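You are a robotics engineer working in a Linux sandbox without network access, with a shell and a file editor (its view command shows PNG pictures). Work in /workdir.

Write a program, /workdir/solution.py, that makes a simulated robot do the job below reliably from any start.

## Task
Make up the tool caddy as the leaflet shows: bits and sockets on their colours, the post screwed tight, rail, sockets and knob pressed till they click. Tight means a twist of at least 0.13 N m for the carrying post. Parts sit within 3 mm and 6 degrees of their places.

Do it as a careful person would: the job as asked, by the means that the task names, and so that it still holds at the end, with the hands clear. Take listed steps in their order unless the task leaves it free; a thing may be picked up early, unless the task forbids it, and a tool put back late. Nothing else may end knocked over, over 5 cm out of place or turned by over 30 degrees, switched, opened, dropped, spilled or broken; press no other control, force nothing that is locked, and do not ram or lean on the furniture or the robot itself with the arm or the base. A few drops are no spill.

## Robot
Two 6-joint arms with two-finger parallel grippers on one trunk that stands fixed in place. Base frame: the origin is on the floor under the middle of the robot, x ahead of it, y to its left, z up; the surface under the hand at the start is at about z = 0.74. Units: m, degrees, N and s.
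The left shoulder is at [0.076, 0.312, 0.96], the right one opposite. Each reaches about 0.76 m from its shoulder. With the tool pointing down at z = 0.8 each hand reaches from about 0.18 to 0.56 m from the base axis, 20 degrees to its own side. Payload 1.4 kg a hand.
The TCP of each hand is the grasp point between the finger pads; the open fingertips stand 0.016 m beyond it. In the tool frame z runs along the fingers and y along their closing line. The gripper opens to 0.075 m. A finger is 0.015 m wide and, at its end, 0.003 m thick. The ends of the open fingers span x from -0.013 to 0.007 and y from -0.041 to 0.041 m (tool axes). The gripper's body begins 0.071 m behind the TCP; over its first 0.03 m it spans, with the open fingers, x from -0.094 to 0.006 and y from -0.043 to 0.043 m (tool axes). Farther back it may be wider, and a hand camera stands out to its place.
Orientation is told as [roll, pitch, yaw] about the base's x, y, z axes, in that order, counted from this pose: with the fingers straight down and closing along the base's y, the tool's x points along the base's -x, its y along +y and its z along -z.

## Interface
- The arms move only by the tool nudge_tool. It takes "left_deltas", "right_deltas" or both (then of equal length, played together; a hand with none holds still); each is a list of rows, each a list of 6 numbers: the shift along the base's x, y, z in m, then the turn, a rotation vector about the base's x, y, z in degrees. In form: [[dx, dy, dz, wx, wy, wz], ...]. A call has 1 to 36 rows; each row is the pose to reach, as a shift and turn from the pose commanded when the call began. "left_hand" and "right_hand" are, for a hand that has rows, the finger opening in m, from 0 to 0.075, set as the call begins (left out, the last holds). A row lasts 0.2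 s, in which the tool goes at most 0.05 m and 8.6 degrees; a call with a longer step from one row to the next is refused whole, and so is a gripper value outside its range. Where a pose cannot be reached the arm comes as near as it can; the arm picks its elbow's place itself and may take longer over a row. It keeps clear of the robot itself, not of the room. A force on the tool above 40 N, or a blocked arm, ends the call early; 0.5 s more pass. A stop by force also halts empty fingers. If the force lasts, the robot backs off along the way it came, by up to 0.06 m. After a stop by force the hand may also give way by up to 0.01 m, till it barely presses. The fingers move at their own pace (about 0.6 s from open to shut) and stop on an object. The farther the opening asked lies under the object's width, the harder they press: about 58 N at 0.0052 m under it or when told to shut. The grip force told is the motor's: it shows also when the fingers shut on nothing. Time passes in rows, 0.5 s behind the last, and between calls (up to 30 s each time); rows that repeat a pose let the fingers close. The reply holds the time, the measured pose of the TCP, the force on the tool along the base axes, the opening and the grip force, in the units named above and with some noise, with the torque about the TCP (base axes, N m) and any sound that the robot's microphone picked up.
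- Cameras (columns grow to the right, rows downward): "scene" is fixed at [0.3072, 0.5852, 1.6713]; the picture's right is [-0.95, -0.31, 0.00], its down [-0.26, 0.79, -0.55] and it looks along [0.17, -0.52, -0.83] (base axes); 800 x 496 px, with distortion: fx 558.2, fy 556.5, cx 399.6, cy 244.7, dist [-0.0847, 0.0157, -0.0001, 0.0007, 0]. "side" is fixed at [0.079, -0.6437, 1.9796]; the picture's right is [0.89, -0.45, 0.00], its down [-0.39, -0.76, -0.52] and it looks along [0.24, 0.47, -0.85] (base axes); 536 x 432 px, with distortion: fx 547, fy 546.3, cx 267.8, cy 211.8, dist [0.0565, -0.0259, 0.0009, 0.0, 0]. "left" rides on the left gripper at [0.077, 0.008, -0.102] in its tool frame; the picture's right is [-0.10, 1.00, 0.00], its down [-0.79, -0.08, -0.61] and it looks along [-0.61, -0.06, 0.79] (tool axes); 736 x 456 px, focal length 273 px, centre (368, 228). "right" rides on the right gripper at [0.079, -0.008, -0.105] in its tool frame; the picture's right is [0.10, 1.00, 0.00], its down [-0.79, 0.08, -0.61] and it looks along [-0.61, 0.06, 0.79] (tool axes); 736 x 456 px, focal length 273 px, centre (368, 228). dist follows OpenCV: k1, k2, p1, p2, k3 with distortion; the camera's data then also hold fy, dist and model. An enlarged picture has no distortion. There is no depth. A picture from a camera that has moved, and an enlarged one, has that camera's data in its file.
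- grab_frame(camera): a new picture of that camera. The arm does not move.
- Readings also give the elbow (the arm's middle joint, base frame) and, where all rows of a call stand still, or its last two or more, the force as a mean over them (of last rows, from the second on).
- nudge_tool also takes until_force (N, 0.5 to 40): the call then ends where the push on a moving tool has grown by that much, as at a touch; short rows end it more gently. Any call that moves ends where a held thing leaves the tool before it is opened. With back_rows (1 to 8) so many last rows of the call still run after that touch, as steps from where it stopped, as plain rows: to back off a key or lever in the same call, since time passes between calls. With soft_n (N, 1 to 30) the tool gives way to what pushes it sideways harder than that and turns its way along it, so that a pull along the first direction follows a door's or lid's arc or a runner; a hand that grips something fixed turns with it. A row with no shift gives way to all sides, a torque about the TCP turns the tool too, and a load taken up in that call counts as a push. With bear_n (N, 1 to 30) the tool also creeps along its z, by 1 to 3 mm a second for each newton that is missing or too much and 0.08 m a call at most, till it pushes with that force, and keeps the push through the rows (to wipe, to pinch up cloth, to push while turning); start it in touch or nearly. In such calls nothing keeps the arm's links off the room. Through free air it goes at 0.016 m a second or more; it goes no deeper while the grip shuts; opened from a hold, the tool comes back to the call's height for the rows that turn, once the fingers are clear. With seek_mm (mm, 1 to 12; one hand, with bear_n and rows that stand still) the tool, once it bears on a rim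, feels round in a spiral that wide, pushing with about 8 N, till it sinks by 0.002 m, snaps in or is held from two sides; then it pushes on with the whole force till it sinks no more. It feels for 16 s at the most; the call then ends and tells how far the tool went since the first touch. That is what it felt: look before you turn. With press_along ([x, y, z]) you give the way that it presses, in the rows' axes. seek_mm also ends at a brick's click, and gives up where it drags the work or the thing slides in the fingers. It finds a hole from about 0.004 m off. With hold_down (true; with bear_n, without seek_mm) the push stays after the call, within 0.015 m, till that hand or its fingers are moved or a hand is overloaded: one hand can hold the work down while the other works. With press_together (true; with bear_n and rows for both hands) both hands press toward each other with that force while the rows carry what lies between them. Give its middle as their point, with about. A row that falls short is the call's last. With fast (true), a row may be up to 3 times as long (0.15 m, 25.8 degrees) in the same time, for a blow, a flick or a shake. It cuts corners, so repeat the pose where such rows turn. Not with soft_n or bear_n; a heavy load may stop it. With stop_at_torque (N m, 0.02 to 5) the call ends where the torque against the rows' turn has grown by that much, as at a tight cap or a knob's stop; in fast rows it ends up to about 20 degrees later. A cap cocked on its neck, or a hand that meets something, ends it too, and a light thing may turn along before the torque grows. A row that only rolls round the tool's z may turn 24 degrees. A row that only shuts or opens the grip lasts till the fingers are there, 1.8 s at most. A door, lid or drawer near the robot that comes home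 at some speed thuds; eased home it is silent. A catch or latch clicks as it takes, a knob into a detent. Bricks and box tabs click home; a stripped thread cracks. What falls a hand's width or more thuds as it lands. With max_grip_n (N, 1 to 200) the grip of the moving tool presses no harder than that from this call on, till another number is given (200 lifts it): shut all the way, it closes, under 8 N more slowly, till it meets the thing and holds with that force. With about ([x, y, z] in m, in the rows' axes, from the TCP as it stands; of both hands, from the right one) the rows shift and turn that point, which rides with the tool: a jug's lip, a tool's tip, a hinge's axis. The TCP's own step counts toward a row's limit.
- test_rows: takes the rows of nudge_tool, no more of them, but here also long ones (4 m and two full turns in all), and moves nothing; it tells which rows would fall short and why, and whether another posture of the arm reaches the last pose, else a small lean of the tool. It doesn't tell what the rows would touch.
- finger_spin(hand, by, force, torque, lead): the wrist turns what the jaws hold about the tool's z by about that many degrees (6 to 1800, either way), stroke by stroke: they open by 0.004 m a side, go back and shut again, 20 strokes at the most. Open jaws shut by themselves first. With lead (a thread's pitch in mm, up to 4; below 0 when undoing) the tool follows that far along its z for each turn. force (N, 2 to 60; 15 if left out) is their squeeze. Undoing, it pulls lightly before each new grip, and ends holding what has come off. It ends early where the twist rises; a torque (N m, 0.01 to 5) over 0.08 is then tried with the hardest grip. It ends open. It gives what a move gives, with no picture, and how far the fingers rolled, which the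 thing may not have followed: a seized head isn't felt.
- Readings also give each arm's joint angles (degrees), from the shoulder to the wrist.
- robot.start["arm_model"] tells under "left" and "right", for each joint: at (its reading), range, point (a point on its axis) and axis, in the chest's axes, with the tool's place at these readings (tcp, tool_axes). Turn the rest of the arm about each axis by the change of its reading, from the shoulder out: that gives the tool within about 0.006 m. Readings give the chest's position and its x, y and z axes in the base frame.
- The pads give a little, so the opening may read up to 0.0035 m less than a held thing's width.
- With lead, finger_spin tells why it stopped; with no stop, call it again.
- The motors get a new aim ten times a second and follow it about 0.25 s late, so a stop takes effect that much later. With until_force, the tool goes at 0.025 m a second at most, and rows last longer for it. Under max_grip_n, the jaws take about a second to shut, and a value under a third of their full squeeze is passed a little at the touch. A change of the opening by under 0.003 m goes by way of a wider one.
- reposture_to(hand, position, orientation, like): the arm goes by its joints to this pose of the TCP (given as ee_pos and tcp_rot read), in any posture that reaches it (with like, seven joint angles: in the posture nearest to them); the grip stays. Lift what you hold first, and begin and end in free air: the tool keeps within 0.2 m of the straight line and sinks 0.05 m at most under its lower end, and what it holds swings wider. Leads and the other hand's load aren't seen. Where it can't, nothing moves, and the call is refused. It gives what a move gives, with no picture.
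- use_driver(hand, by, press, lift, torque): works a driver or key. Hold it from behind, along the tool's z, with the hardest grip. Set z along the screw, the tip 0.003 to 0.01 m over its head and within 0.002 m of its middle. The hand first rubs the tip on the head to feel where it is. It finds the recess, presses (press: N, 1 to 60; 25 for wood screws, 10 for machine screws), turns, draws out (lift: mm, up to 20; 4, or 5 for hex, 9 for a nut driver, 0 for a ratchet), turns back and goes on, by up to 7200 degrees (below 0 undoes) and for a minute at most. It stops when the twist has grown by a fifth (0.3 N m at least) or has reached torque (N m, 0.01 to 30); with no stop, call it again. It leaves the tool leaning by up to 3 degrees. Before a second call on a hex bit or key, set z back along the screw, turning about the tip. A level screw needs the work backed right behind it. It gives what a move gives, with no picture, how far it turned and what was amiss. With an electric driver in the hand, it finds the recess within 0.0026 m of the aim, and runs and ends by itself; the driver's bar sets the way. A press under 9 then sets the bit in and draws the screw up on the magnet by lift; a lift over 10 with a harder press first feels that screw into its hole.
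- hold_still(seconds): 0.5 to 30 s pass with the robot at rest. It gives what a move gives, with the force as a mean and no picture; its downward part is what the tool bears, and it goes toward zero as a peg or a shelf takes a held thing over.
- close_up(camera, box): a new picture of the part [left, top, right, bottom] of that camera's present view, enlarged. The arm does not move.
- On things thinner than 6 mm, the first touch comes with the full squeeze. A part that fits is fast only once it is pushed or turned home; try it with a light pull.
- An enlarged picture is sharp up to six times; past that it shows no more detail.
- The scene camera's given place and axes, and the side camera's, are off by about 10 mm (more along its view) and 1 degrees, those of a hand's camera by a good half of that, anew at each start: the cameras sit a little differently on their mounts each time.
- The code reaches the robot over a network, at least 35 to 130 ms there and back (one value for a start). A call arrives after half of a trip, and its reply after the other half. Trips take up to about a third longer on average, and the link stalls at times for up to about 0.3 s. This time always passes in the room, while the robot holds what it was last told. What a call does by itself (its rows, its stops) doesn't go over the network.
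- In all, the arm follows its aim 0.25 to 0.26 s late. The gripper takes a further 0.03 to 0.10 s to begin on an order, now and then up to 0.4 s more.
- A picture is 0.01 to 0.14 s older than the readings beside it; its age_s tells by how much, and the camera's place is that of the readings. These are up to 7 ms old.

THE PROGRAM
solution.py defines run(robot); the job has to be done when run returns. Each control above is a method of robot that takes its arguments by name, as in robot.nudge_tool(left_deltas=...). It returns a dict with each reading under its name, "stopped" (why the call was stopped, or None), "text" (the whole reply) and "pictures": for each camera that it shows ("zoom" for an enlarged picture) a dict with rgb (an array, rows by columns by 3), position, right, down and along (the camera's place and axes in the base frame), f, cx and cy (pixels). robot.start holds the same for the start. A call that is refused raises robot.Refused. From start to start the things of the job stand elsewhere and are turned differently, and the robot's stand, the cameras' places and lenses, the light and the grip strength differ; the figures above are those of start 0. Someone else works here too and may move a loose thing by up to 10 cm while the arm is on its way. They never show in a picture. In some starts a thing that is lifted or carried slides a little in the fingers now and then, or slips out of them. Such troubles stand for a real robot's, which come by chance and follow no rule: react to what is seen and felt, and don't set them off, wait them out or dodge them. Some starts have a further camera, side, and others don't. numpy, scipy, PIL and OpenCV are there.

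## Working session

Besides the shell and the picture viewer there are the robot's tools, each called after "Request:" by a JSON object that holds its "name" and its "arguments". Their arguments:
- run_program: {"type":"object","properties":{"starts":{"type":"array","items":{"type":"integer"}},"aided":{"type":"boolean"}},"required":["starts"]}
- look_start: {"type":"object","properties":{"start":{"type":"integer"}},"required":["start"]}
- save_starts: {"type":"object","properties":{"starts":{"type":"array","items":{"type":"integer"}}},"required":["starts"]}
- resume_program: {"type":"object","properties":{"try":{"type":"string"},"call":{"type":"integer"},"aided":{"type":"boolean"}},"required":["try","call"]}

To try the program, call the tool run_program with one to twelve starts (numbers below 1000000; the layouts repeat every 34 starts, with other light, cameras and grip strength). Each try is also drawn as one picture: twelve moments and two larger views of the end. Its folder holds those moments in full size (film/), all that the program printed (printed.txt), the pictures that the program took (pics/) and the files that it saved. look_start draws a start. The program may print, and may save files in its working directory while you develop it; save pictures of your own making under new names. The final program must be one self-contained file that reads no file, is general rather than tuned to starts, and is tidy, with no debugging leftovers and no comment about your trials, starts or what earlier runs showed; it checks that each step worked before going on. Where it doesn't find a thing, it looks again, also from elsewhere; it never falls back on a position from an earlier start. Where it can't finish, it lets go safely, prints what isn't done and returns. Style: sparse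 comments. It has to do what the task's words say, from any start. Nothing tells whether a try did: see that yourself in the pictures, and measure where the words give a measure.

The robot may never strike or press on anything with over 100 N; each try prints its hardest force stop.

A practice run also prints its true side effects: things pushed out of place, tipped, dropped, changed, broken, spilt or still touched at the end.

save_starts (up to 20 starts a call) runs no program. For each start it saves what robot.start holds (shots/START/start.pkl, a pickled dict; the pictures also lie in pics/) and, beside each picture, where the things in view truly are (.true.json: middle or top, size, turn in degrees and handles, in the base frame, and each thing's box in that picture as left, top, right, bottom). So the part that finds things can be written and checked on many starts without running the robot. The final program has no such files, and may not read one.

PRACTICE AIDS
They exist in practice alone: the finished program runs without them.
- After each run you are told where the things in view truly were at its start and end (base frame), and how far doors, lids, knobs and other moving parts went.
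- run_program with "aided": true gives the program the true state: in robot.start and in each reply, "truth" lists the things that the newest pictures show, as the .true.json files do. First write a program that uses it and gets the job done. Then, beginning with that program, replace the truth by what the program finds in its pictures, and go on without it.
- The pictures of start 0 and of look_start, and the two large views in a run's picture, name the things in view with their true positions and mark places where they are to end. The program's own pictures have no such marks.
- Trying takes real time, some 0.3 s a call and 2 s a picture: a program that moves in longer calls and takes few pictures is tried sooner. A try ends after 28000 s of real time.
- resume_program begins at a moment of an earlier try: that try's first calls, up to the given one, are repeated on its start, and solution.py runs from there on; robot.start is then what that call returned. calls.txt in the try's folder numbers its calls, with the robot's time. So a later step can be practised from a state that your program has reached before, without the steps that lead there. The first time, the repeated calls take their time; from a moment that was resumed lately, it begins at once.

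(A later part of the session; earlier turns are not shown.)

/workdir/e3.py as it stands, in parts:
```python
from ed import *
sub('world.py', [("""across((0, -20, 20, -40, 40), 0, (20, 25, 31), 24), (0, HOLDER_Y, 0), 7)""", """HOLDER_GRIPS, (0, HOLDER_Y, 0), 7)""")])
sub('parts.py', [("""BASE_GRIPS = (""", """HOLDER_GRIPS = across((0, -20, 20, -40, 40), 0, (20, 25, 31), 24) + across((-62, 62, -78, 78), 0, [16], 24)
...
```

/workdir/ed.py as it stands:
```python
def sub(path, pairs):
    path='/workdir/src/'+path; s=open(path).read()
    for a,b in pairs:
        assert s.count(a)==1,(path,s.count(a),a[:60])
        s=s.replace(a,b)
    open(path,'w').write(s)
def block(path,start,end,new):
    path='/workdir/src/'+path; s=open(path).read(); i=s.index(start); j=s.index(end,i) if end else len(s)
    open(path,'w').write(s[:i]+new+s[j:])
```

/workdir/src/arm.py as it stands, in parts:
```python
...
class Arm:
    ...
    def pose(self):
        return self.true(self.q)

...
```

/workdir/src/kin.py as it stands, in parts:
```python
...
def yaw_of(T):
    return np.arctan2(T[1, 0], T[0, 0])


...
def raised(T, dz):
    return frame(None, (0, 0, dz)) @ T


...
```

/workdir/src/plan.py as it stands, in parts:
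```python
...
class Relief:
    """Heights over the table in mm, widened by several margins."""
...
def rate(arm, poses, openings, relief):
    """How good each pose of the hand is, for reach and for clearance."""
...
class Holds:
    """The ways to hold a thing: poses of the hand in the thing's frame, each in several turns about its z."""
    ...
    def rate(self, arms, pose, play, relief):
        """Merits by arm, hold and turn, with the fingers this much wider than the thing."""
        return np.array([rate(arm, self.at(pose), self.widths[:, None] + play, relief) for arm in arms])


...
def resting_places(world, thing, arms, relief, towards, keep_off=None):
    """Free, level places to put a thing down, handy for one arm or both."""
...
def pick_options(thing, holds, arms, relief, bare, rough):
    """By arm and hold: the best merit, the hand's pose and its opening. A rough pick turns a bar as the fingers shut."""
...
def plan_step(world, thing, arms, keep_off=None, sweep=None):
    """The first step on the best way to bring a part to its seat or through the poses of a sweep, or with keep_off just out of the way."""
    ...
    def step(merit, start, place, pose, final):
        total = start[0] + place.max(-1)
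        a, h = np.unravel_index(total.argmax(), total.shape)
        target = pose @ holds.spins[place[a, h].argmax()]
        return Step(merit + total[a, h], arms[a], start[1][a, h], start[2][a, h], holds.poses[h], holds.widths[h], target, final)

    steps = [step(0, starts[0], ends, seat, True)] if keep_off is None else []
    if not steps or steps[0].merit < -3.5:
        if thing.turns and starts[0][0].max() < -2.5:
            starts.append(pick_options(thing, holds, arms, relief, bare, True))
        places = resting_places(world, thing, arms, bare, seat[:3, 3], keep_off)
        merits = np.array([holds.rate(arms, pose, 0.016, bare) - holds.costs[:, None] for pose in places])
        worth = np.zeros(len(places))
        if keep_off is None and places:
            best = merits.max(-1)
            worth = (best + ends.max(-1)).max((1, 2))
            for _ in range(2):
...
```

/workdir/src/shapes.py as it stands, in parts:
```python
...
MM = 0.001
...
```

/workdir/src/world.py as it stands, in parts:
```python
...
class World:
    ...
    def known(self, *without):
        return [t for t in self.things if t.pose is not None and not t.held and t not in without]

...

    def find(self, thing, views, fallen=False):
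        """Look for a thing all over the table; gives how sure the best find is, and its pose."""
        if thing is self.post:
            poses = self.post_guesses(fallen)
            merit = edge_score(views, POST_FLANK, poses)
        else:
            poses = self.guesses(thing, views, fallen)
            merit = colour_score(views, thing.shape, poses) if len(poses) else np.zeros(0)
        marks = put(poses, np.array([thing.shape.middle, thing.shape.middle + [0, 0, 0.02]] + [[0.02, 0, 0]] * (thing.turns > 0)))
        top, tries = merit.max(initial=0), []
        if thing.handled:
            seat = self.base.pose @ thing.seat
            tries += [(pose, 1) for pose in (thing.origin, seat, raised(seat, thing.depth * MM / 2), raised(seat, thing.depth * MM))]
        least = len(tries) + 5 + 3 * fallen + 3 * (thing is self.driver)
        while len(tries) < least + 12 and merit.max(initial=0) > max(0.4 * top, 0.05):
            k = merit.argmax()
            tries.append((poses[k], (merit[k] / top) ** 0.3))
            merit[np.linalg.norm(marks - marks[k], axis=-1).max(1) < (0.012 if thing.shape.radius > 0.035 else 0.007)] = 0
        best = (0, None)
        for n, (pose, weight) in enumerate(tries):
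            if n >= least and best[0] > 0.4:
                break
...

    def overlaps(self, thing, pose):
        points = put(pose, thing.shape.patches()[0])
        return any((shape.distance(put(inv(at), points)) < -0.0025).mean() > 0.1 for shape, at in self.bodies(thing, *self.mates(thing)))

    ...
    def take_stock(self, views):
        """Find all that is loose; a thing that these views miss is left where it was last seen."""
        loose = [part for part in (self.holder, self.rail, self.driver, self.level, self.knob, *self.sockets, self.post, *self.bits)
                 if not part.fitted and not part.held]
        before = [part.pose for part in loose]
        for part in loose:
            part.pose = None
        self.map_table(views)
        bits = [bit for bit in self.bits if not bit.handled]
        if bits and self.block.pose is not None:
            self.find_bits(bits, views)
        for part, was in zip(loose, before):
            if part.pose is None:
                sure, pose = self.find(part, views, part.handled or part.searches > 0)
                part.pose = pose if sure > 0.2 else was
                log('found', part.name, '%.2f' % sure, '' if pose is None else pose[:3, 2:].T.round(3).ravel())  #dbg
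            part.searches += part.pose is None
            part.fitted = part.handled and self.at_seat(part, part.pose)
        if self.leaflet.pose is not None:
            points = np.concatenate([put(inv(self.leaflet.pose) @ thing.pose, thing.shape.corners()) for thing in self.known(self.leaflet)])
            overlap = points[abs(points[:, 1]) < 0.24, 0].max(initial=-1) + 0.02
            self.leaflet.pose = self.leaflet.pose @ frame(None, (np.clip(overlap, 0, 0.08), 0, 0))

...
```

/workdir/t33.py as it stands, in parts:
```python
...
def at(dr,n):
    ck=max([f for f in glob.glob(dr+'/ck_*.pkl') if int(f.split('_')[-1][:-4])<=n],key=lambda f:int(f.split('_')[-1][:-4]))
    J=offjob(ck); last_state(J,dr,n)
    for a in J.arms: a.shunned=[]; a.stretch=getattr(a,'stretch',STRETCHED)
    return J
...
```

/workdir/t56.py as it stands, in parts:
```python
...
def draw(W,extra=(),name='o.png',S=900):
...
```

```bash
cd /workdir; cat src/vision.py; cat src/debug.py; cat xr.py x21.py t33.py
```

```text
import cv2
import numpy as np
from kin import *
from shapes import *
from parts import *
from arm import *


def shade(rgb):
    """Colour as two chroma axes and a weakly weighted brightness."""
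    rgb = np.asarray(rgb, np.float32) + 6
    total = np.linalg.norm(rgb, axis=-1)
    r, g, b = np.moveaxis(rgb, -1, 0) / total
    return np.stack([(2 * r - g - b) * 0.41, (g - b) * 0.71, 0.22 * np.log(total)], -1)


TABLE_TONE = (99, 95, 76)
SHADES = shade([paint[0] for paint in PAINT.values()])
RANGES = np.array([paint[1] for paint in PAINT.values()], np.float32)
FINGERS, PALM = [Shape(finger_solids(side)) for side in (1, -1)], Shape(palm_solids())


def likeness(rgb, colour):
    """How well each pixel of an array of rows passes for a paint, from 0 to 1."""
    h, s, v = np.moveaxis(cv2.cvtColor(rgb.astype(np.float32), cv2.COLOR_RGB2HSV), -1, 0)
    h0, h1, s0, s1, v0, v1 = RANGES[colour].T
    off_hue = abs((h - (h0 + h1) / 2 + 180) % 360 - 180) - (h1 - h0) / 2
    miss = (off_hue / (1.5 + 0.1 * (h1 - h0)), np.maximum(s0 - s, s - s1) / 0.05, np.maximum(v0 - v, v - v1) / 12)
    return np.exp(-0.5 * sum(np.maximum(m, 0) ** 2 for m in miss))


def balanced(image, gains):
    """Scale the colour channels, but leave burnt-out ones at the top."""
    levels = np.arange(256)[:, None]
    table = np.maximum(levels * gains, 255 - 5 * (255 - levels) * np.maximum(gains, 1))
    return cv2.LUT(image, np.clip(table, 0, 255).round().astype(np.uint8)[:, None])


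def neutral_gains(views):
    """Gains that take a camera's colour cast out of pictures of the whole table."""
    points = np.array([[(x, y, TABLE) for x in np.arange(0.24, 0.7, 0.007) for y in np.arange(-0.55, 0.55, 0.007)]])
    pixels = np.concatenate([view.sample(uv)[view.sees(uv)] for view in views for uv in [view.project(points)]])
    return np.exp(0.9 * (np.log(TABLE_TONE) - np.log(pixels + 2.0).mean(0)))


def hand_bodies(tool, opening):
    return [(finger, tool @ frame(None, (0, side * opening / 2, 0))) for finger, side in zip(FINGERS, (1, -1))] + [(PALM, tool)]


class View:
    """A hand camera's picture with the posture it was taken in."""

    def __init__(self, picture, arm):
        self.image = balanced(cv2.GaussianBlur(np.asarray(picture['rgb'], np.uint8), (0, 0), 0.7), arm.gains)
        self.f, self.centre = picture['f'], np.array([picture['cx'], picture['cy']])
        self.size = np.array(self.image.shape[1::-1])
        self.arm, self.opening = arm, arm.opening
        self.q = solve(arm.hand, camera_pose(picture) @ inv(arm.mount), 0)[0]
        self.place()
        self.clear = np.ones(self.image.shape[:2], np.uint8)
        for shape, pose in self.own:
            for points in shape.solids:
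                points = put(inv(self.pose) @ pose, points)
                if points[:, 2].min() > 0.005:
                    cv2.fillConvexPoly(self.clear, cv2.convexHull(self.project(put(self.pose, points)).astype(np.int32)), 0)
        self.clear = cv2.erode(self.clear, np.ones((9, 9), np.uint8))
        self.blobs = {}

    def place(self):
        self.pose, self.tool = self.arm.camera(self.q), self.arm.true(self.q)
        self.own = hand_bodies(self.tool, self.opening)

    @property
    def eye(self):
        return self.pose[:3, 3]

    def project(self, points):
        p = put(inv(self.pose), points)
        return p[..., :2] / np.maximum(p[..., 2:], 1e-3) * self.f + self.centre

    def rays(self, uv):
        d = np.concatenate([(uv - self.centre) / self.f, np.ones(uv.shape[:-1] + (1,))], -1)
        return d / np.linalg.norm(d, axis=-1, keepdims=True) @ self.pose[:3, :3].T

    def ground(self, uv, z):
        d = self.rays(np.asarray(uv, float))
        return self.eye + d * ((z - self.eye[2]) / np.minimum(d[..., 2], -1e-3))[..., None]

    def shows(self, uv, margin=3):
        return ((uv > margin) & (uv < self.size - margin)).all(-1)

    def sample(self, uv, image=None):
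        grid = np.clip(uv - 0.5, -9, 2000).astype(np.float32)
        parts = [cv2.remap(self.image if image is None else image, part[..., 0], part[..., 1], cv2.INTER_LINEAR,
                           borderMode=cv2.BORDER_REPLICATE) for part in np.array_split(grid, len(grid) // 30000 + 1)]
        return np.concatenate(parts).astype(np.float32)

    def sees(self, uv):
        return self.shows(uv) & (self.sample(uv, self.clear) > 0)

    def spots(self, colour):
        """The middles of the patches of one paint."""
        if colour not in self.blobs:
            mask = (likeness(self.image[::2, ::2], colour) > 0.6) & (self.clear[::2, ::2] > 0)
            _, _, stats, middles = cv2.connectedComponentsWithStats(mask.astype(np.uint8))
            order = 1 + np.argsort(-stats[1:, 4])[:12]
            self.blobs[colour] = 2 * middles[order[stats[order, 4] >= 4]] + 0.5
        return self.blobs[colour]

    def cast(self, bodies, rays):
        depth, colour = np.full(len(rays), np.inf), np.full(len(rays), -1)
        for shape, pose in bodies:
            d, c = shape.cast(put(inv(pose), self.eye), rays @ pose[:3, :3])
            colour = np.where(d < depth, c, colour)
            depth = np.minimum(d, depth)
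        return depth, colour


def outline(view, shape, pose, others, count):
    """Points on the edges of a body that the view should show, with the colours on their two sides."""
    front = shape.planes[:, :3] @ put(inv(pose), view.eye) + shape.planes[:, 3] > 0
    a, b = front[shape.faces[:, 0]], front[shape.faces[:, 1]]
    edges = np.flatnonzero(((a != b) | (a & b & shape.sharp)) & (shape.trust[shape.owner] > 0))
    ends = shape.ends[edges]
    length = np.cumsum(np.linalg.norm(ends[:, 1] - ends[:, 0], axis=1))
    at = (np.arange(6 * count) + 0.5) / (6 * count) * length[-1]
    k = np.searchsorted(length, at)
    way = ends[k, 1] - ends[k, 0]
    way /= np.linalg.norm(way, axis=1)[:, None]
    local = ends[k, 1] - way * (length[k] - at)[:, None]
    points = put(pose, local)
    uv = view.project(points)
    tangent = view.project(put(pose, local + 1e-4 * way)) - uv
    reach = np.linalg.norm(points - view.eye, axis=1)
    scale = view.f / np.maximum(put(inv(view.pose), points)[:, 2], 0.02)
    stretch = np.linalg.norm(tangent, axis=1) + 1e-9
    keep = np.flatnonzero(view.shows(uv, 4) & (stretch > 0.3e-4 * scale))
    keep = keep[np.linspace(0, len(keep) - 1, min(len(keep), 2 * count)).astype(int)]
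    normal = (tangent[:, ::-1] * [1, -1] / stretch[:, None])[keep]
    local, uv, reach, scale, edge = local[keep], uv[keep], reach[keep], scale[keep], edges[k[keep]]
    step = normal * (0.45 * MM * scale)[:, None]
    rays = view.rays(np.concatenate([uv, uv - step, uv + step]))
    depth, colour = (v.reshape(3, -1) for v in view.cast([(shape, pose)], rays))
    hidden = view.cast(list(others) + view.own, rays)[0].reshape(3, -1)
    crease = (a & b)[edge] & (colour[1] == STEEL)
    border = (colour[1] != colour[2]) & ((colour[1:] != MIXED).all(0) | (colour[1:] < 0).any(0))
    seen = (depth[0] > reach - 2.5 * MM) & (hidden.min(0) > reach - 1.5 * MM) & (border | crease)
    trust = shape.trust[shape.owner[edge]] * np.where(colour[1] == colour[2], 0.5, 1)
    return local[seen], uv[seen], normal[seen], scale[seen], colour[1:, seen].T, trust[seen]


def edge_peaks(view, uv, normal, reach, sides):
    """The five likeliest edges across each outline point: offsets in pixels and merits."""
    n = int(np.clip(reach.max(), 4, 60))
    step = np.maximum(reach / n, 0.7)[:, None]
    s = np.arange(-n - 3, n + 4) * step
    line = uv[:, None] + s[..., None] * normal[:, None]
    side = normal[:, None, ::-1] * [1.5, -1.5]
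    rgb = (view.sample(line) + view.sample(line + side) + view.sample(line - side)) / 3
    change = rgb[:, 2:] - rgb[:, :-2]
    chroma = change - change.mean(-1, keepdims=True)
    slope = np.sqrt((change ** 2).mean(-1) + 3 * (chroma ** 2).mean(-1))
    before, here, after = slope[:, 1:-3], slope[:, 2:-2], slope[:, 3:-1]
    tone = shade(rgb)
    agree = np.zeros(here.shape)
    for k, sign in ((0, 1), (1, -1)):
        known = (sides[:, k] >= 0) & (sides[:, k] < STEEL)
        miss = np.linalg.norm(tone - SHADES[sides[:, k]][:, None], axis=-1)
        agree += known[:, None] * sign * (miss[:, 6:] - miss[:, :-6])
    contrast = here / (rgb[:, 3:-3].mean(-1) + 40)
    merit = (here >= before) & (here > after) & (abs(s[:, 3:-3]) <= np.maximum(reach, 3)[:, None])
    merit = merit * contrast ** 2 / (contrast ** 2 + 0.07 ** 2) * (0.6 + 0.4 * np.tanh(agree / 0.1) - 0.15 * (agree < -0.03))
    offset = s[:, 3:-3] + step * 0.5 * (before - after) / np.minimum(before - 2 * here + after, -1e-6)
    best = np.argsort(-merit, axis=1)[:, :5]
    return np.take_along_axis(offset, best, 1), np.take_along_axis(merit, best, 1)


def measure(views, shape, pose, pivot, spread, others, count):
    """Edge evidence from all views, linear in a shift and turn of the body about its pivot."""
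    found = []
    for view in views:
        local, uv, normal, scale, sides, trust = outline(view, shape, pose, others, count)
        if len(uv) < 4:
            continue
        moved = put(pose @ pivot @ NUDGES @ inv(pivot), local)
        J = ((view.project(moved) - uv) * normal).sum(-1).T / 1e-5
        slop = (0.22 if len(views) == 1 else 0.6) * MM * scale
        reach = 2.5 * np.linalg.norm(J * spread, axis=1) + 2 * slop + 1
        offset, merit = edge_peaks(view, uv, normal, reach, sides)
        found.append((J, offset, merit, trust, np.hypot(slop, 0.5 if len(views) == 1 else 0.9)))
    return [np.concatenate(part) for part in zip(*found)]


NUDGES = np.array([twist(v) for v in np.eye(6) * 1e-5])
DRAWS = np.random.default_rng(0).normal(size=(24, 6))
DRAWS[0] = 0


def settle_pose(evidence, spread, drift, starts, doubt, share):
    """From several starts, the shift that puts most outline points on edges; also its weight and support."""
    J, offset, merit, trust, noise = evidence
    steps, swing = DRAWS[:starts] * doubt, np.linalg.norm(J * doubt, axis=1)
    products = (J[:, :, None] * J[:, None]).reshape(len(J), 36)
    for heat in (0.7, 0.5, 0.35, 0.25, 0.16, 0.1, 0.05, 0, 0):
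        width = np.hypot(noise, heat * swing)
        miss = offset.T[:, None] - steps @ J.T
        appeal = merit.T[:, None] / (1 + (miss / width) ** 2) ** 2
        total = appeal.sum(0)
        w = total / (total + 0.3) * trust / width ** 2 * share
        weight = (w @ products).reshape(-1, 6, 6)
        pull = (w * (appeal * miss).sum(0) / (total + 1e-9)) @ J - (drift + steps) / spread ** 2
        steps = steps + np.linalg.solve(weight + np.diag(spread ** -2.0), pull[..., None])[..., 0]
    near = np.minimum(merit.T[:, None] / 0.4, 1) / (1 + ((offset.T[:, None] - steps @ J.T) / (1.8 * noise)) ** 4)
    support = near.max(0) @ trust / trust.sum()
    best = (support - 0.004 * (((drift + steps) / spread) ** 2).sum(1)).argmax()
    return steps[best], weight[best], support[best]


class Fit:
    def __init__(self, pose, support=0.0, count=0, weight=np.zeros((6, 6))):
        self.pose, self.support, self.count, self.weight = pose, support, count, weight


def fit(views, shape, pose, spread, others=(), pivot=None, count=140):
    """Fit a body's pose to the edges in the views; spread is the doubt in mm and degrees along its own axes."""
    spread = np.maximum(spread, 0.01) * np.array([MM] * 3 + [np.pi / 180] * 3)
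    pivot = frame(None, shape.middle if pivot is None else pivot)
    drift = np.zeros(6)
    for part, starts, points in ((1.0, 24, count * 2 // 3), (0.4, 12, count * 2 // 3), (0.08, 1, count)):
        evidence = measure(views, shape, pose, pivot, spread * part, others, points)
        if not evidence or len(evidence[0]) < 12:
            return Fit(pose)
        share = min(1.0, 80 * len(views) / len(evidence[0]))
        step, weight, support = settle_pose(evidence, spread, drift, starts, spread * part, share)
        drift += step
        pose = pose @ pivot @ twist(step) @ inv(pivot)
    return Fit(pose, support, len(evidence[0]), weight)


def colour_score(views, shape, poses):
    """For each pose, how well the body's paints agree with the views."""
    points, normals, colours = shape.patches()
    world, facing = put(poses, points), normals @ np.swapaxes(poses[:, :3, :3], 1, 2)
    hits, seen = np.zeros((2,) + world.shape[:2], np.float32)
    for view in views:
        k = np.flatnonzero(view.shows(view.project(put(poses, shape.middle[None])[:, 0]), -300 * shape.radius / 0.1))
        if len(k):
            uv, to_eye = view.project(world[k]), view.eye - world[k]
            slant = (facing[k] * to_eye).sum(-1) / np.linalg.norm(to_eye, axis=-1)
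            weight = view.sees(uv) * np.clip(2.5 * slant - 0.4, 0, 1)
            hits[k] += weight * likeness(view.sample(uv), colours)
            seen[k] += weight
    groups = (colours[:, None] == np.unique(colours)).astype(np.float32)
    hits, seen = hits @ groups, seen @ groups
    return np.exp(np.log((hits + 0.3) / (seen + 1) + 0.05).mean(1)) - 0.05


def edge_score(views, profile, poses):
    """For each pose of a turned body, how well its flanks lie on edges."""
    heights, radii = np.array(profile).T * MM
    hits, seen = np.zeros((2, len(poses)), np.float32)
    for view in views:
        k = np.flatnonzero(view.shows(view.project(poses[:, :3, 3] + poses[:, :3, 2] * heights.mean()), -10))
        if not len(k):
            continue
        tone = np.log(view.image.astype(np.float32) + 25)
        gx, gy = (cv2.Sobel(tone, cv2.CV_32F, *d) / 8 for d in ((1, 0), (0, 1)))
        field = np.dstack([(gx * gx - gy * gy).sum(-1), 2 * (gx * gy).sum(-1)])
        field = cv2.GaussianBlur(field / (np.linalg.norm(field, axis=-1, keepdims=True) + 6e-4), (0, 0), view.f / 220)
        axis, foot = poses[k, :3, 2], poses[k, :3, 3]
        across = np.cross(axis, view.eye - foot)
        slant = np.linalg.norm(across, axis=1)
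        across /= slant[:, None]
        worth = np.clip(4 * slant / np.linalg.norm(view.eye - foot, axis=1) - 1, 0, 1)[:, None]
        flanks = []
        for side in (1, -1):
            uv = view.project(foot[:, None] + axis[:, None] * heights[:, None] + side * across[:, None] * radii[:, None])
            angle = 2 * np.arctan2(*(uv[:, -1] - uv[:, 0]).T[::-1])[:, None]
            f, weight = view.sample(uv, field), view.sees(uv) * worth
            flanks.append((weight * np.clip(-f[..., 0] * np.cos(angle) - f[..., 1] * np.sin(angle), 0, 0.5)).sum(1))
            seen[k] += weight.sum(1)
        hits[k] += 4 * np.sqrt(flanks[0] * flanks[1])
    return hits / (seen + 1.5 * len(heights))
import numpy as np, pickle, time
from kin import *
np.set_printoptions(precision=4, suppress=True, linewidth=170)
class LOG: file = None; robot = None; n0 = 0; job = None; looked = False
def log(*a):
    if LOG.file: print('%4d' % (LOG.robot.n + LOG.n0), *a, file=LOG.file, flush=True)
def sh(T): return (small(T) * np.repeat([1e3, 57.3], 3)).round(1)
def keep(tag, **kw):
    if LOG.file:
        with open('keep.pkl', 'ab') as f: pickle.dump((LOG.robot.n + LOG.n0, tag, kw), f)
def checkpoint(J, tag=''):
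    if not LOG.file: return
    n = J.robot.n + LOG.n0
    S = dict(n=n, table=J.world.table, things=[{k: v for k, v in t.__dict__.items() if k in ('pose', 'fitted', 'handled', 'refuted', 'last', 'fast', 'origin')} for t in J.world.things],
             out=J.arms.index(J.out) if J.out else None, arms=[{k: v for k, v in a.__dict__.items() if k not in ('robot', 'reply', 'grasp')} for a in J.arms])
    pickle.dump(S, open(f'ck_{n}.pkl', 'wb')); log('==', tag, 't=%.0f' % max(a.reply['clock'] for a in J.arms), 'cpu=%.0f' % time.process_time(), 'MB=%d' % (__import__('resource').getrusage(0).ru_maxrss / 1000))
class Rec:
    def __init__(s, robot):
        s._r = robot; s.start = robot.start; s.Refused = robot.Refused; s.n = 0; s._f = open('log.pkl', 'wb'); s._put('start', {}, robot.start)
        LOG.file = open('dbg.txt', 'w'); LOG.robot = s; s.truth = robot.start.get('truth')
    def _put(s, name, kw, r):
        d = {k: v for k, v in r.items() if k != 'pictures'}
        d['pictures'] = {c: {k: v for k, v in p.items() if k != 'rgb'} for c, p in r.get('pictures', {}).items()}
        pickle.dump((s.n, name, kw, d), s._f); s._f.flush()
    def __getattr__(s, name):
        def call(**kw):
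            if LOG.looked and LOG.job: keep('state', poses=[t.pose for t in LOG.job.world.things], errors=[a.errors for a in LOG.job.arms], grasps=[a.grasp and (a.grasp.thing.name, a.grasp.hold) for a in LOG.job.arms])
            LOG.looked = name == 'close_up'
            r = getattr(s._r, name)(**kw); s.n += 1; s._put(name, kw, r); return r
        return call
def resumed(robot, dr, n, m):
    import glob
    dr = '/workdir/runs/' + dr
    S = pickle.load(open(max([f for f in glob.glob(dr + '/ck_*.pkl') if int(f.split('_')[-1][:-4]) <= n], key=lambda f: int(f.split('_')[-1][:-4])), 'rb'))
    def init(a, robot, hand):
        a.__dict__.update(S['arms'][list(ARM_Y).index(hand)]); a.robot = robot; a.grasp = None; a.note(robot.start); a.relax()
    Arm.__init__ = init
    robot = Rec(robot); LOG.n0 = n; J = Job(robot); LOG.job = J; J.world.table = S['table']
    for t, d in zip(J.world.things, S['things']): t.__dict__.update(d)
    f = open(dr + '/keep.pkl', 'rb')
    while True:
        try: k, tag, kw = pickle.load(f)
        except EOFError: break
        if tag == 'state' and k <= m: best = kw
    for t, p in zip(J.world.things, best['poses']): t.pose = p
    J.out = max(J.arms, key=lambda a: np.linalg.norm(a.miss(station(a, *PARK))[:3]))
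    return J
def resumed(robot, dr, n, m):
    import glob
    dr = '/workdir/runs/' + dr
    S = pickle.load(open(max([f for f in glob.glob(dr + '/ck_*.pkl') if int(f.split('_')[-1][:-4]) <= n], key=lambda f: int(f.split('_')[-1][:-4])), 'rb'))
    def init(a, robot, hand):
        a.__dict__.update(S['arms'][list(ARM_Y).index(hand)]); a.robot = robot; a.grasp = None; a.note(robot.start); a.relax()
    Arm.__init__ = init
    robot = Rec(robot); LOG.n0 = n; J = Job(robot); LOG.job = J; J.world.table = S['table']
    for t, d in zip(J.world.things, S['things']): t.__dict__.update(d)
    f = open(dr + '/keep.pkl', 'rb')
    while True:
        try: k, tag, kw = pickle.load(f)
        except EOFError: break
        if tag == 'state' and k <= m: best = kw
    for t, p in zip(J.world.things, best['poses']): t.pose = p
    J.out = max(J.arms, key=lambda a: np.linalg.norm(a.miss(station(a, *PARK))[:3]))
    return J
def run(robot):
    J = resumed(robot, '037_start130', 431, 432); d = J.world.driver; d.handled = True; d.origin = d.pose
    def spoil():
        step = plan_step(J.world, d, J.arms); J.take(d, step); J.roll_flat(d, step); return J.rolls > 2
    try: J.persist(d, spoil)
    except Stuck as e: print(e)
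    J.withdraw()
from t13 import *
import plan
def last_state(J,dr,n):
    f=open(dr+'/keep.pkl','rb'); best=None
    while True:
        try: m,tag,kw=pickle.load(f)
        except EOFError: break
        if tag=='state' and m<=n: best=kw
    for t,p in zip(J.world.things,best['poses']): t.pose=p
def at(dr,n):
    ck=max([f for f in glob.glob(dr+'/ck_*.pkl') if int(f.split('_')[-1][:-4])<=n],key=lambda f:int(f.split('_')[-1][:-4]))
    J=offjob(ck); last_state(J,dr,n)
    for a in J.arms: a.shunned=[]; a.stretch=getattr(a,'stretch',STRETCHED)
    return J
if __name__=='__main__':
    J=at('runs/036_start130',203); W,arms=J.world,J.arms; p=W.post
    holds=Holds(p); poses=holds.at(p.pose)[LEANS.index(0)]; a=arms[1]
    tr=turning_room(W,arms)[1]; k=np.argsort(-tr)[:4]
    print(W.base.pose[:3,3],tr[k],a.room(poses[k]),a.room(raised(poses[k],.06)),rate(a,poses[k],.0386,Relief(W.known())))
    J=at('runs/036_start128',650); W,arms=J.world,J.arms; p=W.sockets[-1]
    print(p.pose.round(3), [(t.name,t.pose[:2,3].round(3)) for t in W.known() if np.linalg.norm(t.pose[:2,3]-p.pose[:2,3])<.3])
    holds=Holds(p); relief,bare=Relief(W.known()),Relief(W.known(p))
    m=pick_options(p,holds,arms,relief,bare,False)[0]; print(m.max(1), [(i,round(m[1,i],1)) for i in np.flatnonzero(m[1]>-500)])
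    P=holds.at(p.pose); r=arms[1].room(P.reshape(-1,4,4)).reshape(P.shape[:2]); print(r.max(1)[-40:].round(2))
```

```bash
cd /workdir; cat t13.py | head -30; cat t56.py | head -30; cat > t65.py <<'E'
from t33 import *
for n in (644, 660, 760):
    J=at('runs/045_start158',n); W,arms=J.world,J.arms; p=W.holder
    print(n,p.pose.round(3)[:3].tolist(), 'leaflet', W.leaflet.pose[:2,3].round(3), np.degrees(yaw_of(W.leaflet.pose)).round(1), 'block', W.block.pose[:2,3].round(3), [t.pose[:2,3].round(3) for t in W.trays])
    holds=Holds(p); relief,bare=Relief(W.known()),Relief(W.known(p))
    print(pick_options(p,holds,arms,relief,bare,False)[0].max(1), pick_options(p,holds,arms,relief,bare,True)[0].max(1))
    relief,bare=Relief(W.known(W.leaflet)),Relief(W.known(p,W.leaflet))
    print('no leaflet',pick_options(p,holds,arms,relief,bare,False)[0].max(1))
    relief,bare=Relief(W.known(*W.trays)),Relief(W.known(p,*W.trays))
    print('no trays',pick_options(p,holds,arms,relief,bare,False)[0].max(1))
    s=plan_step(W,p,arms); print(s and s.merit)
    print('ends',holds.rate(arms,W.base.pose@p.seat,0.005,Relief(W.known(p))).max((1,2)))
    print([(t.name,t.pose[:3,3].round(3)) for t in W.bits+W.sockets if t.pose is not None])
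E
python3 t65.py
```

```text
# planner dry run on a surveyed world
from bench import *
def lean(T): return np.degrees(np.arccos(min(1,-T[2,2])))
def say(st): return '%s%.1f/%d%s'%(st.arm.hand[0],st.merit,lean(st.grasp),'' if st.final else '>')
def first_ck(dr): return min(glob.glob(dr+'/ck_*.pkl'),key=lambda f:int(f.split('_')[-1][:-4]))
def dry(dr):
    J=offjob(first_ck(dr)); W,arms=J.world,J.arms; t0=time.time(); st,bl=plan_drag(W,arms); o='%s(%d)'%(dr[-3:],int(dr.split('start')[-1])%34)
    if st:
        o+=' drag %s %s'%((st.target-W.base.pose)[:2,3].round(2),say(st))
        for b in bl:
            s2=plan_step(W,b,arms,Relief([W.base.at(p) for p in between(W.base.pose,st.target,4)])); o+=' '+b.name[:3]+(say(s2) if s2 else 'NONE')
            if s2: b.pose=s2.target
        W.move_base(st.target)
    o+=' |'
    for t in W.parts:
        if t.pose is None: o+=' '+t.name[:3]+':LOST'; t.pose=W.base.pose@t.seat; t.fitted=True; continue
        r=min(np.hypot(t.middle[0]-.06,t.middle[1]-y) for y in (.3,-.3)); p=''
        for k in range(4):
            st=plan_step(W,t,arms)
            if st is None: p+='NONE(%.3f)'%r; break
            p+=say(st); t.pose=st.target
            if st.final: break
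        if not(st and k==0 and st.merit>-3): o+=' '+t.name[:3]+':'+p
        t.pose=W.base.pose@t.seat; t.fitted=True
        if t is W.post: s2=plan_screw(W,arms); o+=' screw:'+(say(s2) if s2 else 'NONE')
    print(o,'%.0fs'%(time.time()-t0),flush=True)
if __name__=='__main__':
    for dr in sys.argv[1:]: dry(dr)
from t13 import *
def draw(W,extra=(),name='o.png',S=900):
    im=np.full((int(.85*S),int(1.5*S),3),255,np.uint8)
    f=lambda p:np.c_[(.75-p[:,1])*S,(.9-p[:,0])*S].astype(np.int32)
    for t in sorted(W.known(),key=lambda t:t.middle[2]):
        for s in t.shape.solids:
            cv2.polylines(im,[cv2.convexHull(f(put(t.pose,s)))],True,(120,120,120),1)
        if t in W.parts and t not in W.bits: cv2.putText(im,t.name[:6],tuple(f(t.middle[None])[0].tolist()),0,.4,(0,0,200))
    for y in ARM_Y.values(): cv2.circle(im,tuple(f(np.array([[.06,y]]))[0].tolist()),int(.71*S),(0,160,0),1)
    for t,P,c in extra:
        for s in t.shape.solids[:1]: cv2.polylines(im,[cv2.convexHull(f(put(P,s)))],True,c,1)
    return im
if __name__=='__main__':
    ims=[]
    for s in sys.argv[1:]:
        dr=sorted(glob.glob('runs/*_start'+s))[-1]; J=offjob(first_ck(dr)); ims.append(draw(J.world,S=520))
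    cv2.imwrite('o.png',np.vstack([np.hstack(ims[:2]),np.hstack(ims[2:])]))
644 [[-0.008, 1.0, -0.001, 0.573], [-1.0, -0.008, -0.004, 0.319], [-0.004, 0.001, 1.0, 0.745]] leaflet [0.714 0.124] 0.0 block [0.482 0.331] [array([ 0.5  , -0.256]), array([0.547, 0.319])]
[   -2.4004 -1000.    ] [   -1.6078 -1000.    ]
no leaflet [   -2.4004 -1000.    ]
no trays [   -2.2825 -1000.    ]
None
ends [-0.0462 -0.0711]
[('red bit', array([0.459, 0.277, 0.744])), ('orange bit', array([0.504, 0.313, 0.744])), ('yellow bit', array([0.461, 0.385, 0.744])), ('green bit', array([0.505, 0.349, 0.744])), ('blue bit', array([0.504, 0.277, 0.744])), ('purple bit', array([0.46 , 0.349, 0.744])), ('white bit', array([0.506, 0.385, 0.744])), ('black bit', array([0.459, 0.313, 0.744])), ('red socket', array([0.402, 0.15 , 0.766])), ('orange socket', array([0.4  , 0.114, 0.766])), ('yellow socket', array([0.398, 0.077, 0.766])), ('green socket', array([0.396, 0.041, 0.766])), ('blue socket', array([0.394, 0.005, 0.766])), ('purple socket', array([ 0.392, -0.032,  0.766]))]
660 [[-0.008, 1.0, -0.001, 0.573], [-1.0, -0.008, -0.004, 0.319], [-0.004, 0.001, 1.0, 0.745]] leaflet [0.714 0.124] 0.0 block [0.482 0.331] [array([ 0.5  , -0.256]), array([0.547, 0.319])]
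[   -2.4004 -1000.    ] [   -1.6078 -1000.    ]
no leaflet [   -2.4004 -1000.    ]
no trays [   -2.2825 -1000.    ]
None
ends [-0.0462 -0.0711]
[('red bit', array([0.459, 0.277, 0.744])), ('orange bit', array([0.504, 0.313, 0.744])), ('yellow bit', array([0.461, 0.385, 0.744])), ('green bit', array([0.505, 0.349, 0.744])), ('blue bit', array([0.504, 0.277, 0.744])), ('purple bit', array([0.46 , 0.349, 0.744])), ('white bit', array([0.505, 0.384, 0.745])), ('black bit', array([0.459, 0.313, 0.744])), ('red socket', array([0.402, 0.15 , 0.766])), ('orange socket', array([0.4  , 0.114, 0.766])), ('yellow socket', array([0.398, 0.077, 0.766])), ('green socket', array([0.396, 0.041, 0.766])), ('blue socket', array([0.394, 0.005, 0.766])), ('purple socket', array([ 0.392, -0.032,  0.766]))]
760 [[-0.01, 1.0, -0.005, 0.572], [-1.0, -0.01, 0.003, 0.319], [0.003, 0.005, 1.0, 0.744]] leaflet [0.71 0.12] 0.0 block [0.479 0.331] [array([0.544, 0.317]), array([ 0.501, -0.252])]
[   -1.0983 -1000.    ] [   -1.0983 -1000.    ]
no leaflet [   -1.0983 -1000.    ]
no trays [   -1.0983 -1000.    ]
-3.2813735132162645
ends [-0.0892 -0.0711]
[('red bit', array([0.456, 0.278, 0.744])), ('orange bit', array([ 0.279, -0.06 ,  0.742])), ('yellow bit', array([0.458, 0.386, 0.744])), ('green bit', array([0.314, 0.105, 0.758])), ('blue bit', array([0.385, 0.007, 0.758])), ('purple bit', array([0.457, 0.35 , 0.744])), ('white bit', array([0.281, 0.039, 0.74 ])), ('black bit', array([0.457, 0.314, 0.744])), ('red socket', array([0.402, 0.15 , 0.766])), ('orange socket', array([0.4  , 0.114, 0.766])), ('yellow socket', array([0.398, 0.077, 0.766])), ('green socket', array([0.396, 0.041, 0.766])), ('blue socket', array([0.395, 0.004, 0.766])), ('purple socket', array([ 0.393, -0.032,  0.766]))]
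```

```bash
cd /workdir; cat > t65.py <<'E'
from t33 import *
from t56 import draw
J=at('runs/045_start158',644); W,arms=J.world,J.arms; p=W.holder
holds=Holds(p); relief,bare=Relief(W.known()),Relief(W.known(p))
m=pick_options(p,holds,arms,relief,bare,False)[0][0]
m2=pick_options(p,holds,arms,relief,bare,True)[0][0]
e=holds.rate(arms,W.base.pose@p.seat,0.005,bare).max(-1)[0]
for h in np.flatnonzero(m>-500): print(h,(holds.poses[h,:3,3]*1e3).round(),holds.poses[h,:3,2].round(2),m[h].round(1),m2[h].round(1),e[h].round(1))
print((m2>-500).sum(), ((m2>-500)&(e>-500)).sum())
pl=resting_places(W,p,arms,bare,(W.base.pose@p.seat)[:3,3]); print(len(pl))
cv2.imwrite('o.png',draw(W,[(p,P,(255,0,0)) for P in pl]))
E
python3 t65.py
```

```text
332 [-62.   0.  16.] [-0.14  0.   -0.99] -2.4 -2.4 -1000.0
348 [-62.   0.  16.] [-0.5   0.   -0.87] -2.9 -2.6 -1000.0
349 [-62.   0.  16.] [-0.59  0.   -0.81] -3.1 -2.8 -1000.0
350 [-62.   0.  16.] [-0.67  0.   -0.74] -3.3 -3.1 -1000.0
374 [-78.   0.  16.] [-0.41  0.   -0.91] -4.4 -4.4 -1000.0
392 [-78.   0.  16.] [-0.5   0.   -0.87] -2.5 -2.5 -1000.0
393 [-78.   0.  16.] [-0.59  0.   -0.81] -2.6 -2.6 -1000.0
394 [-78.   0.  16.] [-0.67  0.   -0.74] -2.8 -2.8 -1000.0
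413 136
36
```

View /workdir/o.png

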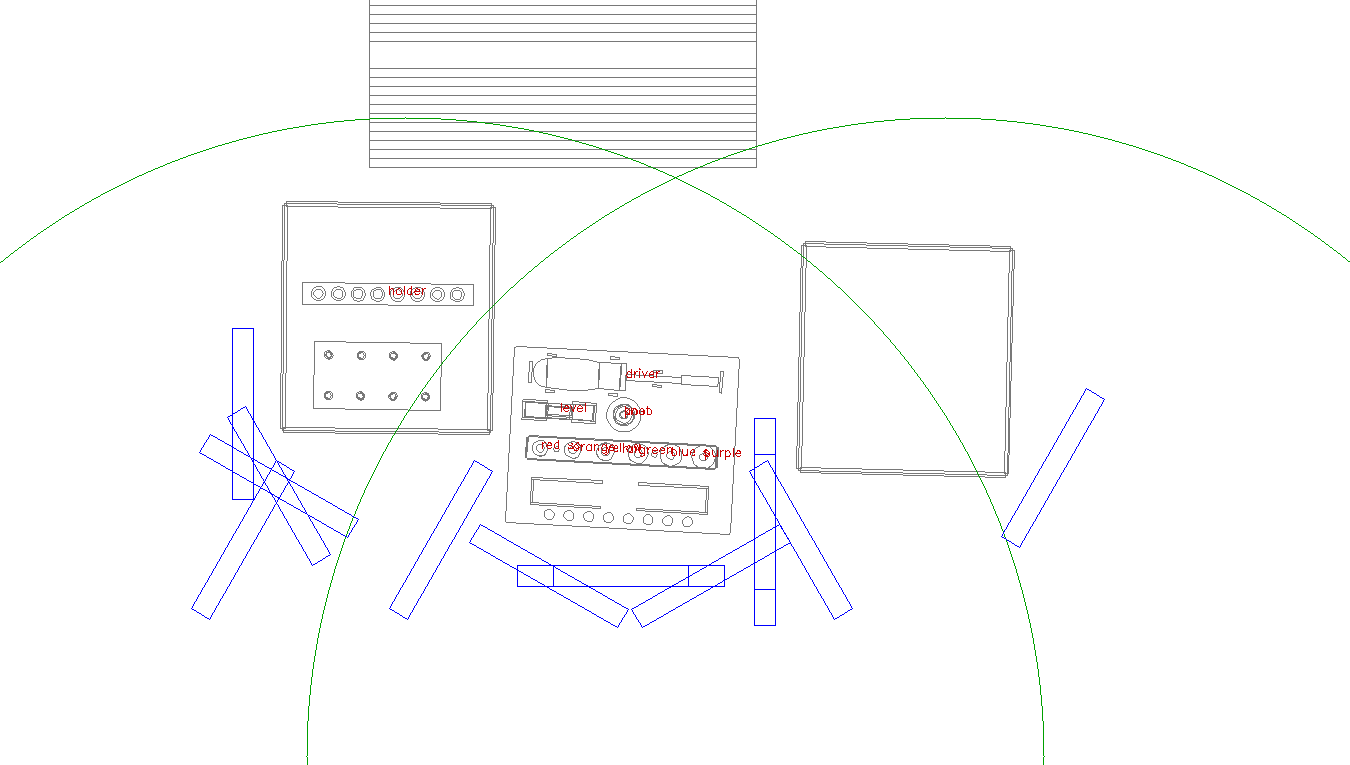

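```bash
cd /workdir; cp -r src src_old9; cat x22.py; cat build.py; cat > e.py <<'E'
from ed import *
sub('plan.py',[("if thing.turns and starts[0][0].max() < -2.5:","if thing.turns and starts[0][0][:, holds.costs < 6].max() < -2.5:")])
sub('world.py',[
("""    def find(self, thing, views, fallen=False):""","""    def find(self, thing, views, fallen=False, was=None):"""),
("""        top, tries = merit.max(initial=0), []
        if thing.handled:
            seat = self.base.pose @ thing.seat
            tries += [(pose, 1) for pose in (thing.origin, seat, raised(seat, thing.depth * MM / 2), raised(seat, thing.depth * MM))]
""","""        top, seat = merit.max(initial=0), self.base.pose @ thing.seat
        likely = [was, thing.origin] + [raised(seat, k * thing.depth * MM) for k in (0, 0.5, 1) if self.lost_at_seat(thing)]
        tries = [(pose, 1) for pose in likely if pose is not None]
"""),
("""    def overlaps(self, thing, pose):""","""    def lost_at_seat(self, part):
        return part.last is not None and np.linalg.norm((part.last - self.base.pose @ part.seat)[:2, 3]) < 0.04

    def overlaps(self, thing, pose):"""),
("""                sure, pose = self.find(part, views, part.handled or part.searches > 0)
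                part.pose = pose if sure > 0.2 else was
""","""                sure, pose = self.find(part, views, part.handled or part.searches > 0, was)
                moved = sure > 0.2 and was is not None and np.linalg.norm((pose - was)[:3, 3]) > 0.012
                part.pose = pose if sure > (0.42 if moved else 0.2) else was
"""),
])
E
python3 e.py; grep -n "found .* socket\|take orange socket\|sight\|TROUBLE" runs/045_start190/dbg.txt | tail -50 | cut -c1-140
```

```text
def run(robot):
    robot = Rec(robot); job = Job(robot); LOG.job = job
    job.survey(); checkpoint(job, 'survey'); W = job.world
    reach = lambda t: min(np.hypot(t.middle[0] - .06, t.middle[1] - y) for y in ARM_Y.values())
    part = max(W.parts, key=reach)
    def attempt():
        log('REACH', part.name, '%.3f' % reach(part))
        if job.sweep_in(part): return False
        if reach(part) < .7:
            job.move_aside(part, []); return True
        job.make_room(part)
    try: job.persist(part, attempt)
    except Exception as reason:
        import traceback; log('STOP', traceback.format_exc())
    job.withdraw()
# python3 build.py final | dev [MODE] [extra.py]
import re, sys
final = sys.argv[1] == 'final'
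out = []
for name in ['kin'] + ['debug'] * (not final) + ['arm', 'shapes', 'parts', 'vision', 'calib', 'world', 'plan', 'job']:
    lines = [l for l in open(f'/workdir/src/{name}.py').read().split('\n') if not re.match(r'(import|from) ', l) and not (final and l.endswith('#dbg'))]
    out.append('\n'.join(lines).strip('\n'))
head = '''"""Makes up the tool caddy: calibrates the arms on the base, finds each part with the hand cameras and fits it."""
import copy

import cv2
import numpy as np
from scipy.optimize import linear_sum_assignment
from scipy.spatial import ConvexHull
from scipy.spatial.transform import Rotation as Rot

'''
if not final:
    head = "import os; os.environ['OMP_NUM_THREADS'] = os.environ['OPENBLAS_NUM_THREADS'] = '1'\n" + head + "import pickle, time\nMODE = %r\n" % (sys.argv[2] if len(sys.argv) > 2 else '')
    if sys.argv[-1].endswith('.py'): out.append(open(sys.argv[-1]).read())
open('/workdir/solution.py', 'w').write(head + '\n\n\n'.join(out) + '\n')
300: 601 found purple socket 0.80 [-0.001 -0.001  1.     0.454 -0.371  0.744]
301: 601 take orange socket right -14.8 staging tilt 1 [ 0.34  -0.494  0.749]
302: 604    sight 0.73 [ 0.9  1.8 -0.8 -0.7 -0.9  0. ]
318: 658 found orange socket 0.53 [ 0.41   0.909 -0.081  0.334 -0.493  0.751]
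319: 658 found yellow socket 0.79 [-0.001  0.     1.     0.534 -0.432  0.745]
320: 658 found green socket 0.81 [-0.002  0.     1.     0.568 -0.507  0.742]
321: 658 found blue socket 0.14 [0.879 0.475 0.047 0.286 0.018 0.753]
322: 658 found purple socket 0.77 [-0.001  0.     1.     0.452 -0.372  0.745]
323: 658 take orange socket right -14.8 staging tilt 5 [ 0.334 -0.493  0.751]
324: 661    sight 0.54 [ 0.2  0.5 -0.  -4.2  0.7  0. ]
341: 744 found orange socket 0.59 [ 0.418  0.908 -0.028  0.336 -0.495  0.749]
342: 744 found yellow socket 0.74 [-0.    -0.     1.     0.535 -0.432  0.744]
343: 744 found green socket 0.80 [-0.001 -0.     1.     0.57  -0.508  0.739]
344: 744 found blue socket 0.17 [-0.419  0.861  0.288  0.42  -0.151  0.764]
345: 744 found purple socket 0.81 [ 0.    -0.     1.     0.453 -0.371  0.744]
346: 744 take orange socket right -15.2 staging tilt 2 [ 0.336 -0.495  0.749]
347: 747    sight 0.73 [ 0.3  1.3 -0.2 -1.9  0.7  0. ]
363: 801 found orange socket 0.57 [ 0.415  0.908 -0.051  0.333 -0.49   0.75 ]
364: 801 found yellow socket 0.67 [-0.001  0.     1.     0.536 -0.432  0.744]
365: 801 found green socket 0.76 [-0.     0.001  1.     0.569 -0.508  0.741]
366: 801 found blue socket 0.18 [-0.981  0.192  0.009  0.314  0.019  0.754]
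367: 801 found purple socket 0.83 [-0.001 -0.001  1.     0.454 -0.371  0.744]
368: 801 take orange socket right -14.8 staging tilt 3 [ 0.333 -0.49   0.75 ]
369: 804    sight 0.50 [ 0.6  1.5 -0.7 -2.4  0.5  0. ]
386: 860 found orange socket 0.59 [ 0.417  0.909 -0.016  0.336 -0.494  0.749]
387: 860 found yellow socket 0.81 [-0.001 -0.     1.     0.535 -0.433  0.744]
388: 860 found green socket 0.77 [-0.001  0.     1.     0.571 -0.508  0.739]
389: 860 found blue socket 0.11 [-0.295  0.949 -0.115  0.418 -0.154  0.774]
390: 860 found purple socket 0.79 [-0.    -0.001  1.     0.453 -0.372  0.744]
391: 860 take orange socket right -14.8 staging tilt 1 [ 0.336 -0.494  0.749]
392: 863    sight 0.71 [ 0.7  2.  -0.2 -1.2  0.7  0. ]
408: 939 found orange socket 0.51 [ 0.401  0.913 -0.071  0.335 -0.492  0.75 ]
409: 939 found yellow socket 0.77 [-0.001  0.001  1.     0.534 -0.433  0.746]
410: 939 found green socket 0.61 [-0.     0.001  1.     0.568 -0.508  0.742]
411: 939 found blue socket 0.17 [-0.966  0.153 -0.21   0.317  0.019  0.756]
412: 939 found purple socket 0.83 [-0.001  0.     1.     0.452 -0.372  0.745]
413: 939 take orange socket right -14.8 staging tilt 4 [ 0.335 -0.492  0.75 ]
414: 942    sight 0.48 [ 0.4  1.9 -0.8 -3.2 -0.1  0. ]
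431: 996 found orange socket 0.62 [ 0.404  0.914 -0.019  0.335 -0.492  0.749]
432: 996 found yellow socket 0.75 [-0.001  0.     1.     0.535 -0.432  0.745]
433: 996 found green socket 0.77 [-0.001 -0.     1.     0.57  -0.508  0.74 ]
434: 996 found blue socket 0.20 [-0.217  0.937  0.273  0.419 -0.15   0.764]
435: 996 found purple socket 0.83 [-0.001 -0.     1.     0.453 -0.372  0.744]
436: 996 take orange socket right -14.8 staging tilt 1 [ 0.335 -0.492  0.749]
437: 999    sight 0.71 [ 0.7  1.3 -0.4 -1.5 -0.5  0. ]
453:1054 found orange socket 0.53 [ 0.4    0.913 -0.077  0.335 -0.492  0.75 ]
454:1054 found yellow socket 0.79 [-0.001  0.001  1.     0.534 -0.433  0.745]
455:1054 found green socket 0.74 [-0.001  0.     1.     0.569 -0.508  0.741]
456:1054 found blue socket 0.14 [ 0.955 -0.231  0.184  0.329 -0.099  0.76 ]
457:1054 found purple socket 0.77 [-0.001 -0.     1.     0.453 -0.372  0.745]
```

```bash
cd /workdir; grep -n "blue socket\|TROUBLE\|take " runs/045_start190/dbg.txt | head -32 | cut -c1-140; python3 -c "
from PIL import Image
im=Image.open('runs/045_start190/film.png'); print(im.size)"
```

```text
21:  62 found blue socket 0.76 [ 0.001  0.     1.     0.32  -0.147  0.74 ]
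25:  62 drag [-0.08 -0.02] ['blue socket']
26:  62 take blue socket right -2.9 staging tilt 0 [ 0.32  -0.147  0.74 ]
37:  82 take base right -0.6 staging tilt 0 [ 0.509 -0.072  0.74 ]
45:  99 take level right -9.0 staging tilt 38 [ 0.662 -0.118  0.74 ]
56: 121 take level right -1.1 final tilt 8 [0.34 0.1  0.74]
74: 144 take driver right -1.6 final tilt 23 [ 0.28  -0.297  0.74 ]
92: 168 take post right -1.5 final tilt 23 [ 0.584 -0.317  0.745]
135: 221 take post right -2.8 final tilt 0 [ 0.462 -0.089  0.756]
167: 309 take knob right -13.5 staging tilt 57 [ 0.765 -0.388  0.741]
178: 334 take knob right -0.9 final tilt 16 [0.34 0.1  0.74]
195: 357 take rail right -9.1 staging tilt 8 [ 0.51  -0.27   0.744]
197: 360 TROUBLE rail it is not where it was
210: 398 found blue socket 0.67 [ 0.001 -0.     1.     0.303  0.022  0.741]
212: 398 take rail right -9.6 staging tilt 8 [ 0.523 -0.321  0.743]
222: 420 take rail right -4.1 final tilt 16 [ 0.262 -0.079  0.74 ]
238: 440 take red socket right -0.5 final tilt 0 [ 0.426 -0.446  0.744]
257: 466 take orange socket right -0.5 final tilt 8 [ 0.317 -0.498  0.742]
265: 480 TROUBLE orange socket it slipped out of the fingers
276: 541 found blue socket 0.15 [ 0.944 -0.328  0.03   0.328 -0.098  0.763]
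278: 541 take orange socket right -15.8 staging tilt 3 [ 0.267 -0.509  0.75 ]
299: 601 found blue socket 0.18 [-1.    -0.015 -0.015  0.315  0.021  0.755]
301: 601 take orange socket right -14.8 staging tilt 1 [ 0.34  -0.494  0.749]
321: 658 found blue socket 0.14 [0.879 0.475 0.047 0.286 0.018 0.753]
323: 658 take orange socket right -14.8 staging tilt 5 [ 0.334 -0.493  0.751]
344: 744 found blue socket 0.17 [-0.419  0.861  0.288  0.42  -0.151  0.764]
346: 744 take orange socket right -15.2 staging tilt 2 [ 0.336 -0.495  0.749]
366: 801 found blue socket 0.18 [-0.981  0.192  0.009  0.314  0.019  0.754]
368: 801 take orange socket right -14.8 staging tilt 3 [ 0.333 -0.49   0.75 ]
389: 860 found blue socket 0.11 [-0.295  0.949 -0.115  0.418 -0.154  0.774]
391: 860 take orange socket right -14.8 staging tilt 1 [ 0.336 -0.494  0.749]
411: 939 found blue socket 0.17 [-0.966  0.153 -0.21   0.317  0.019  0.756]
(1280, 1000)
```

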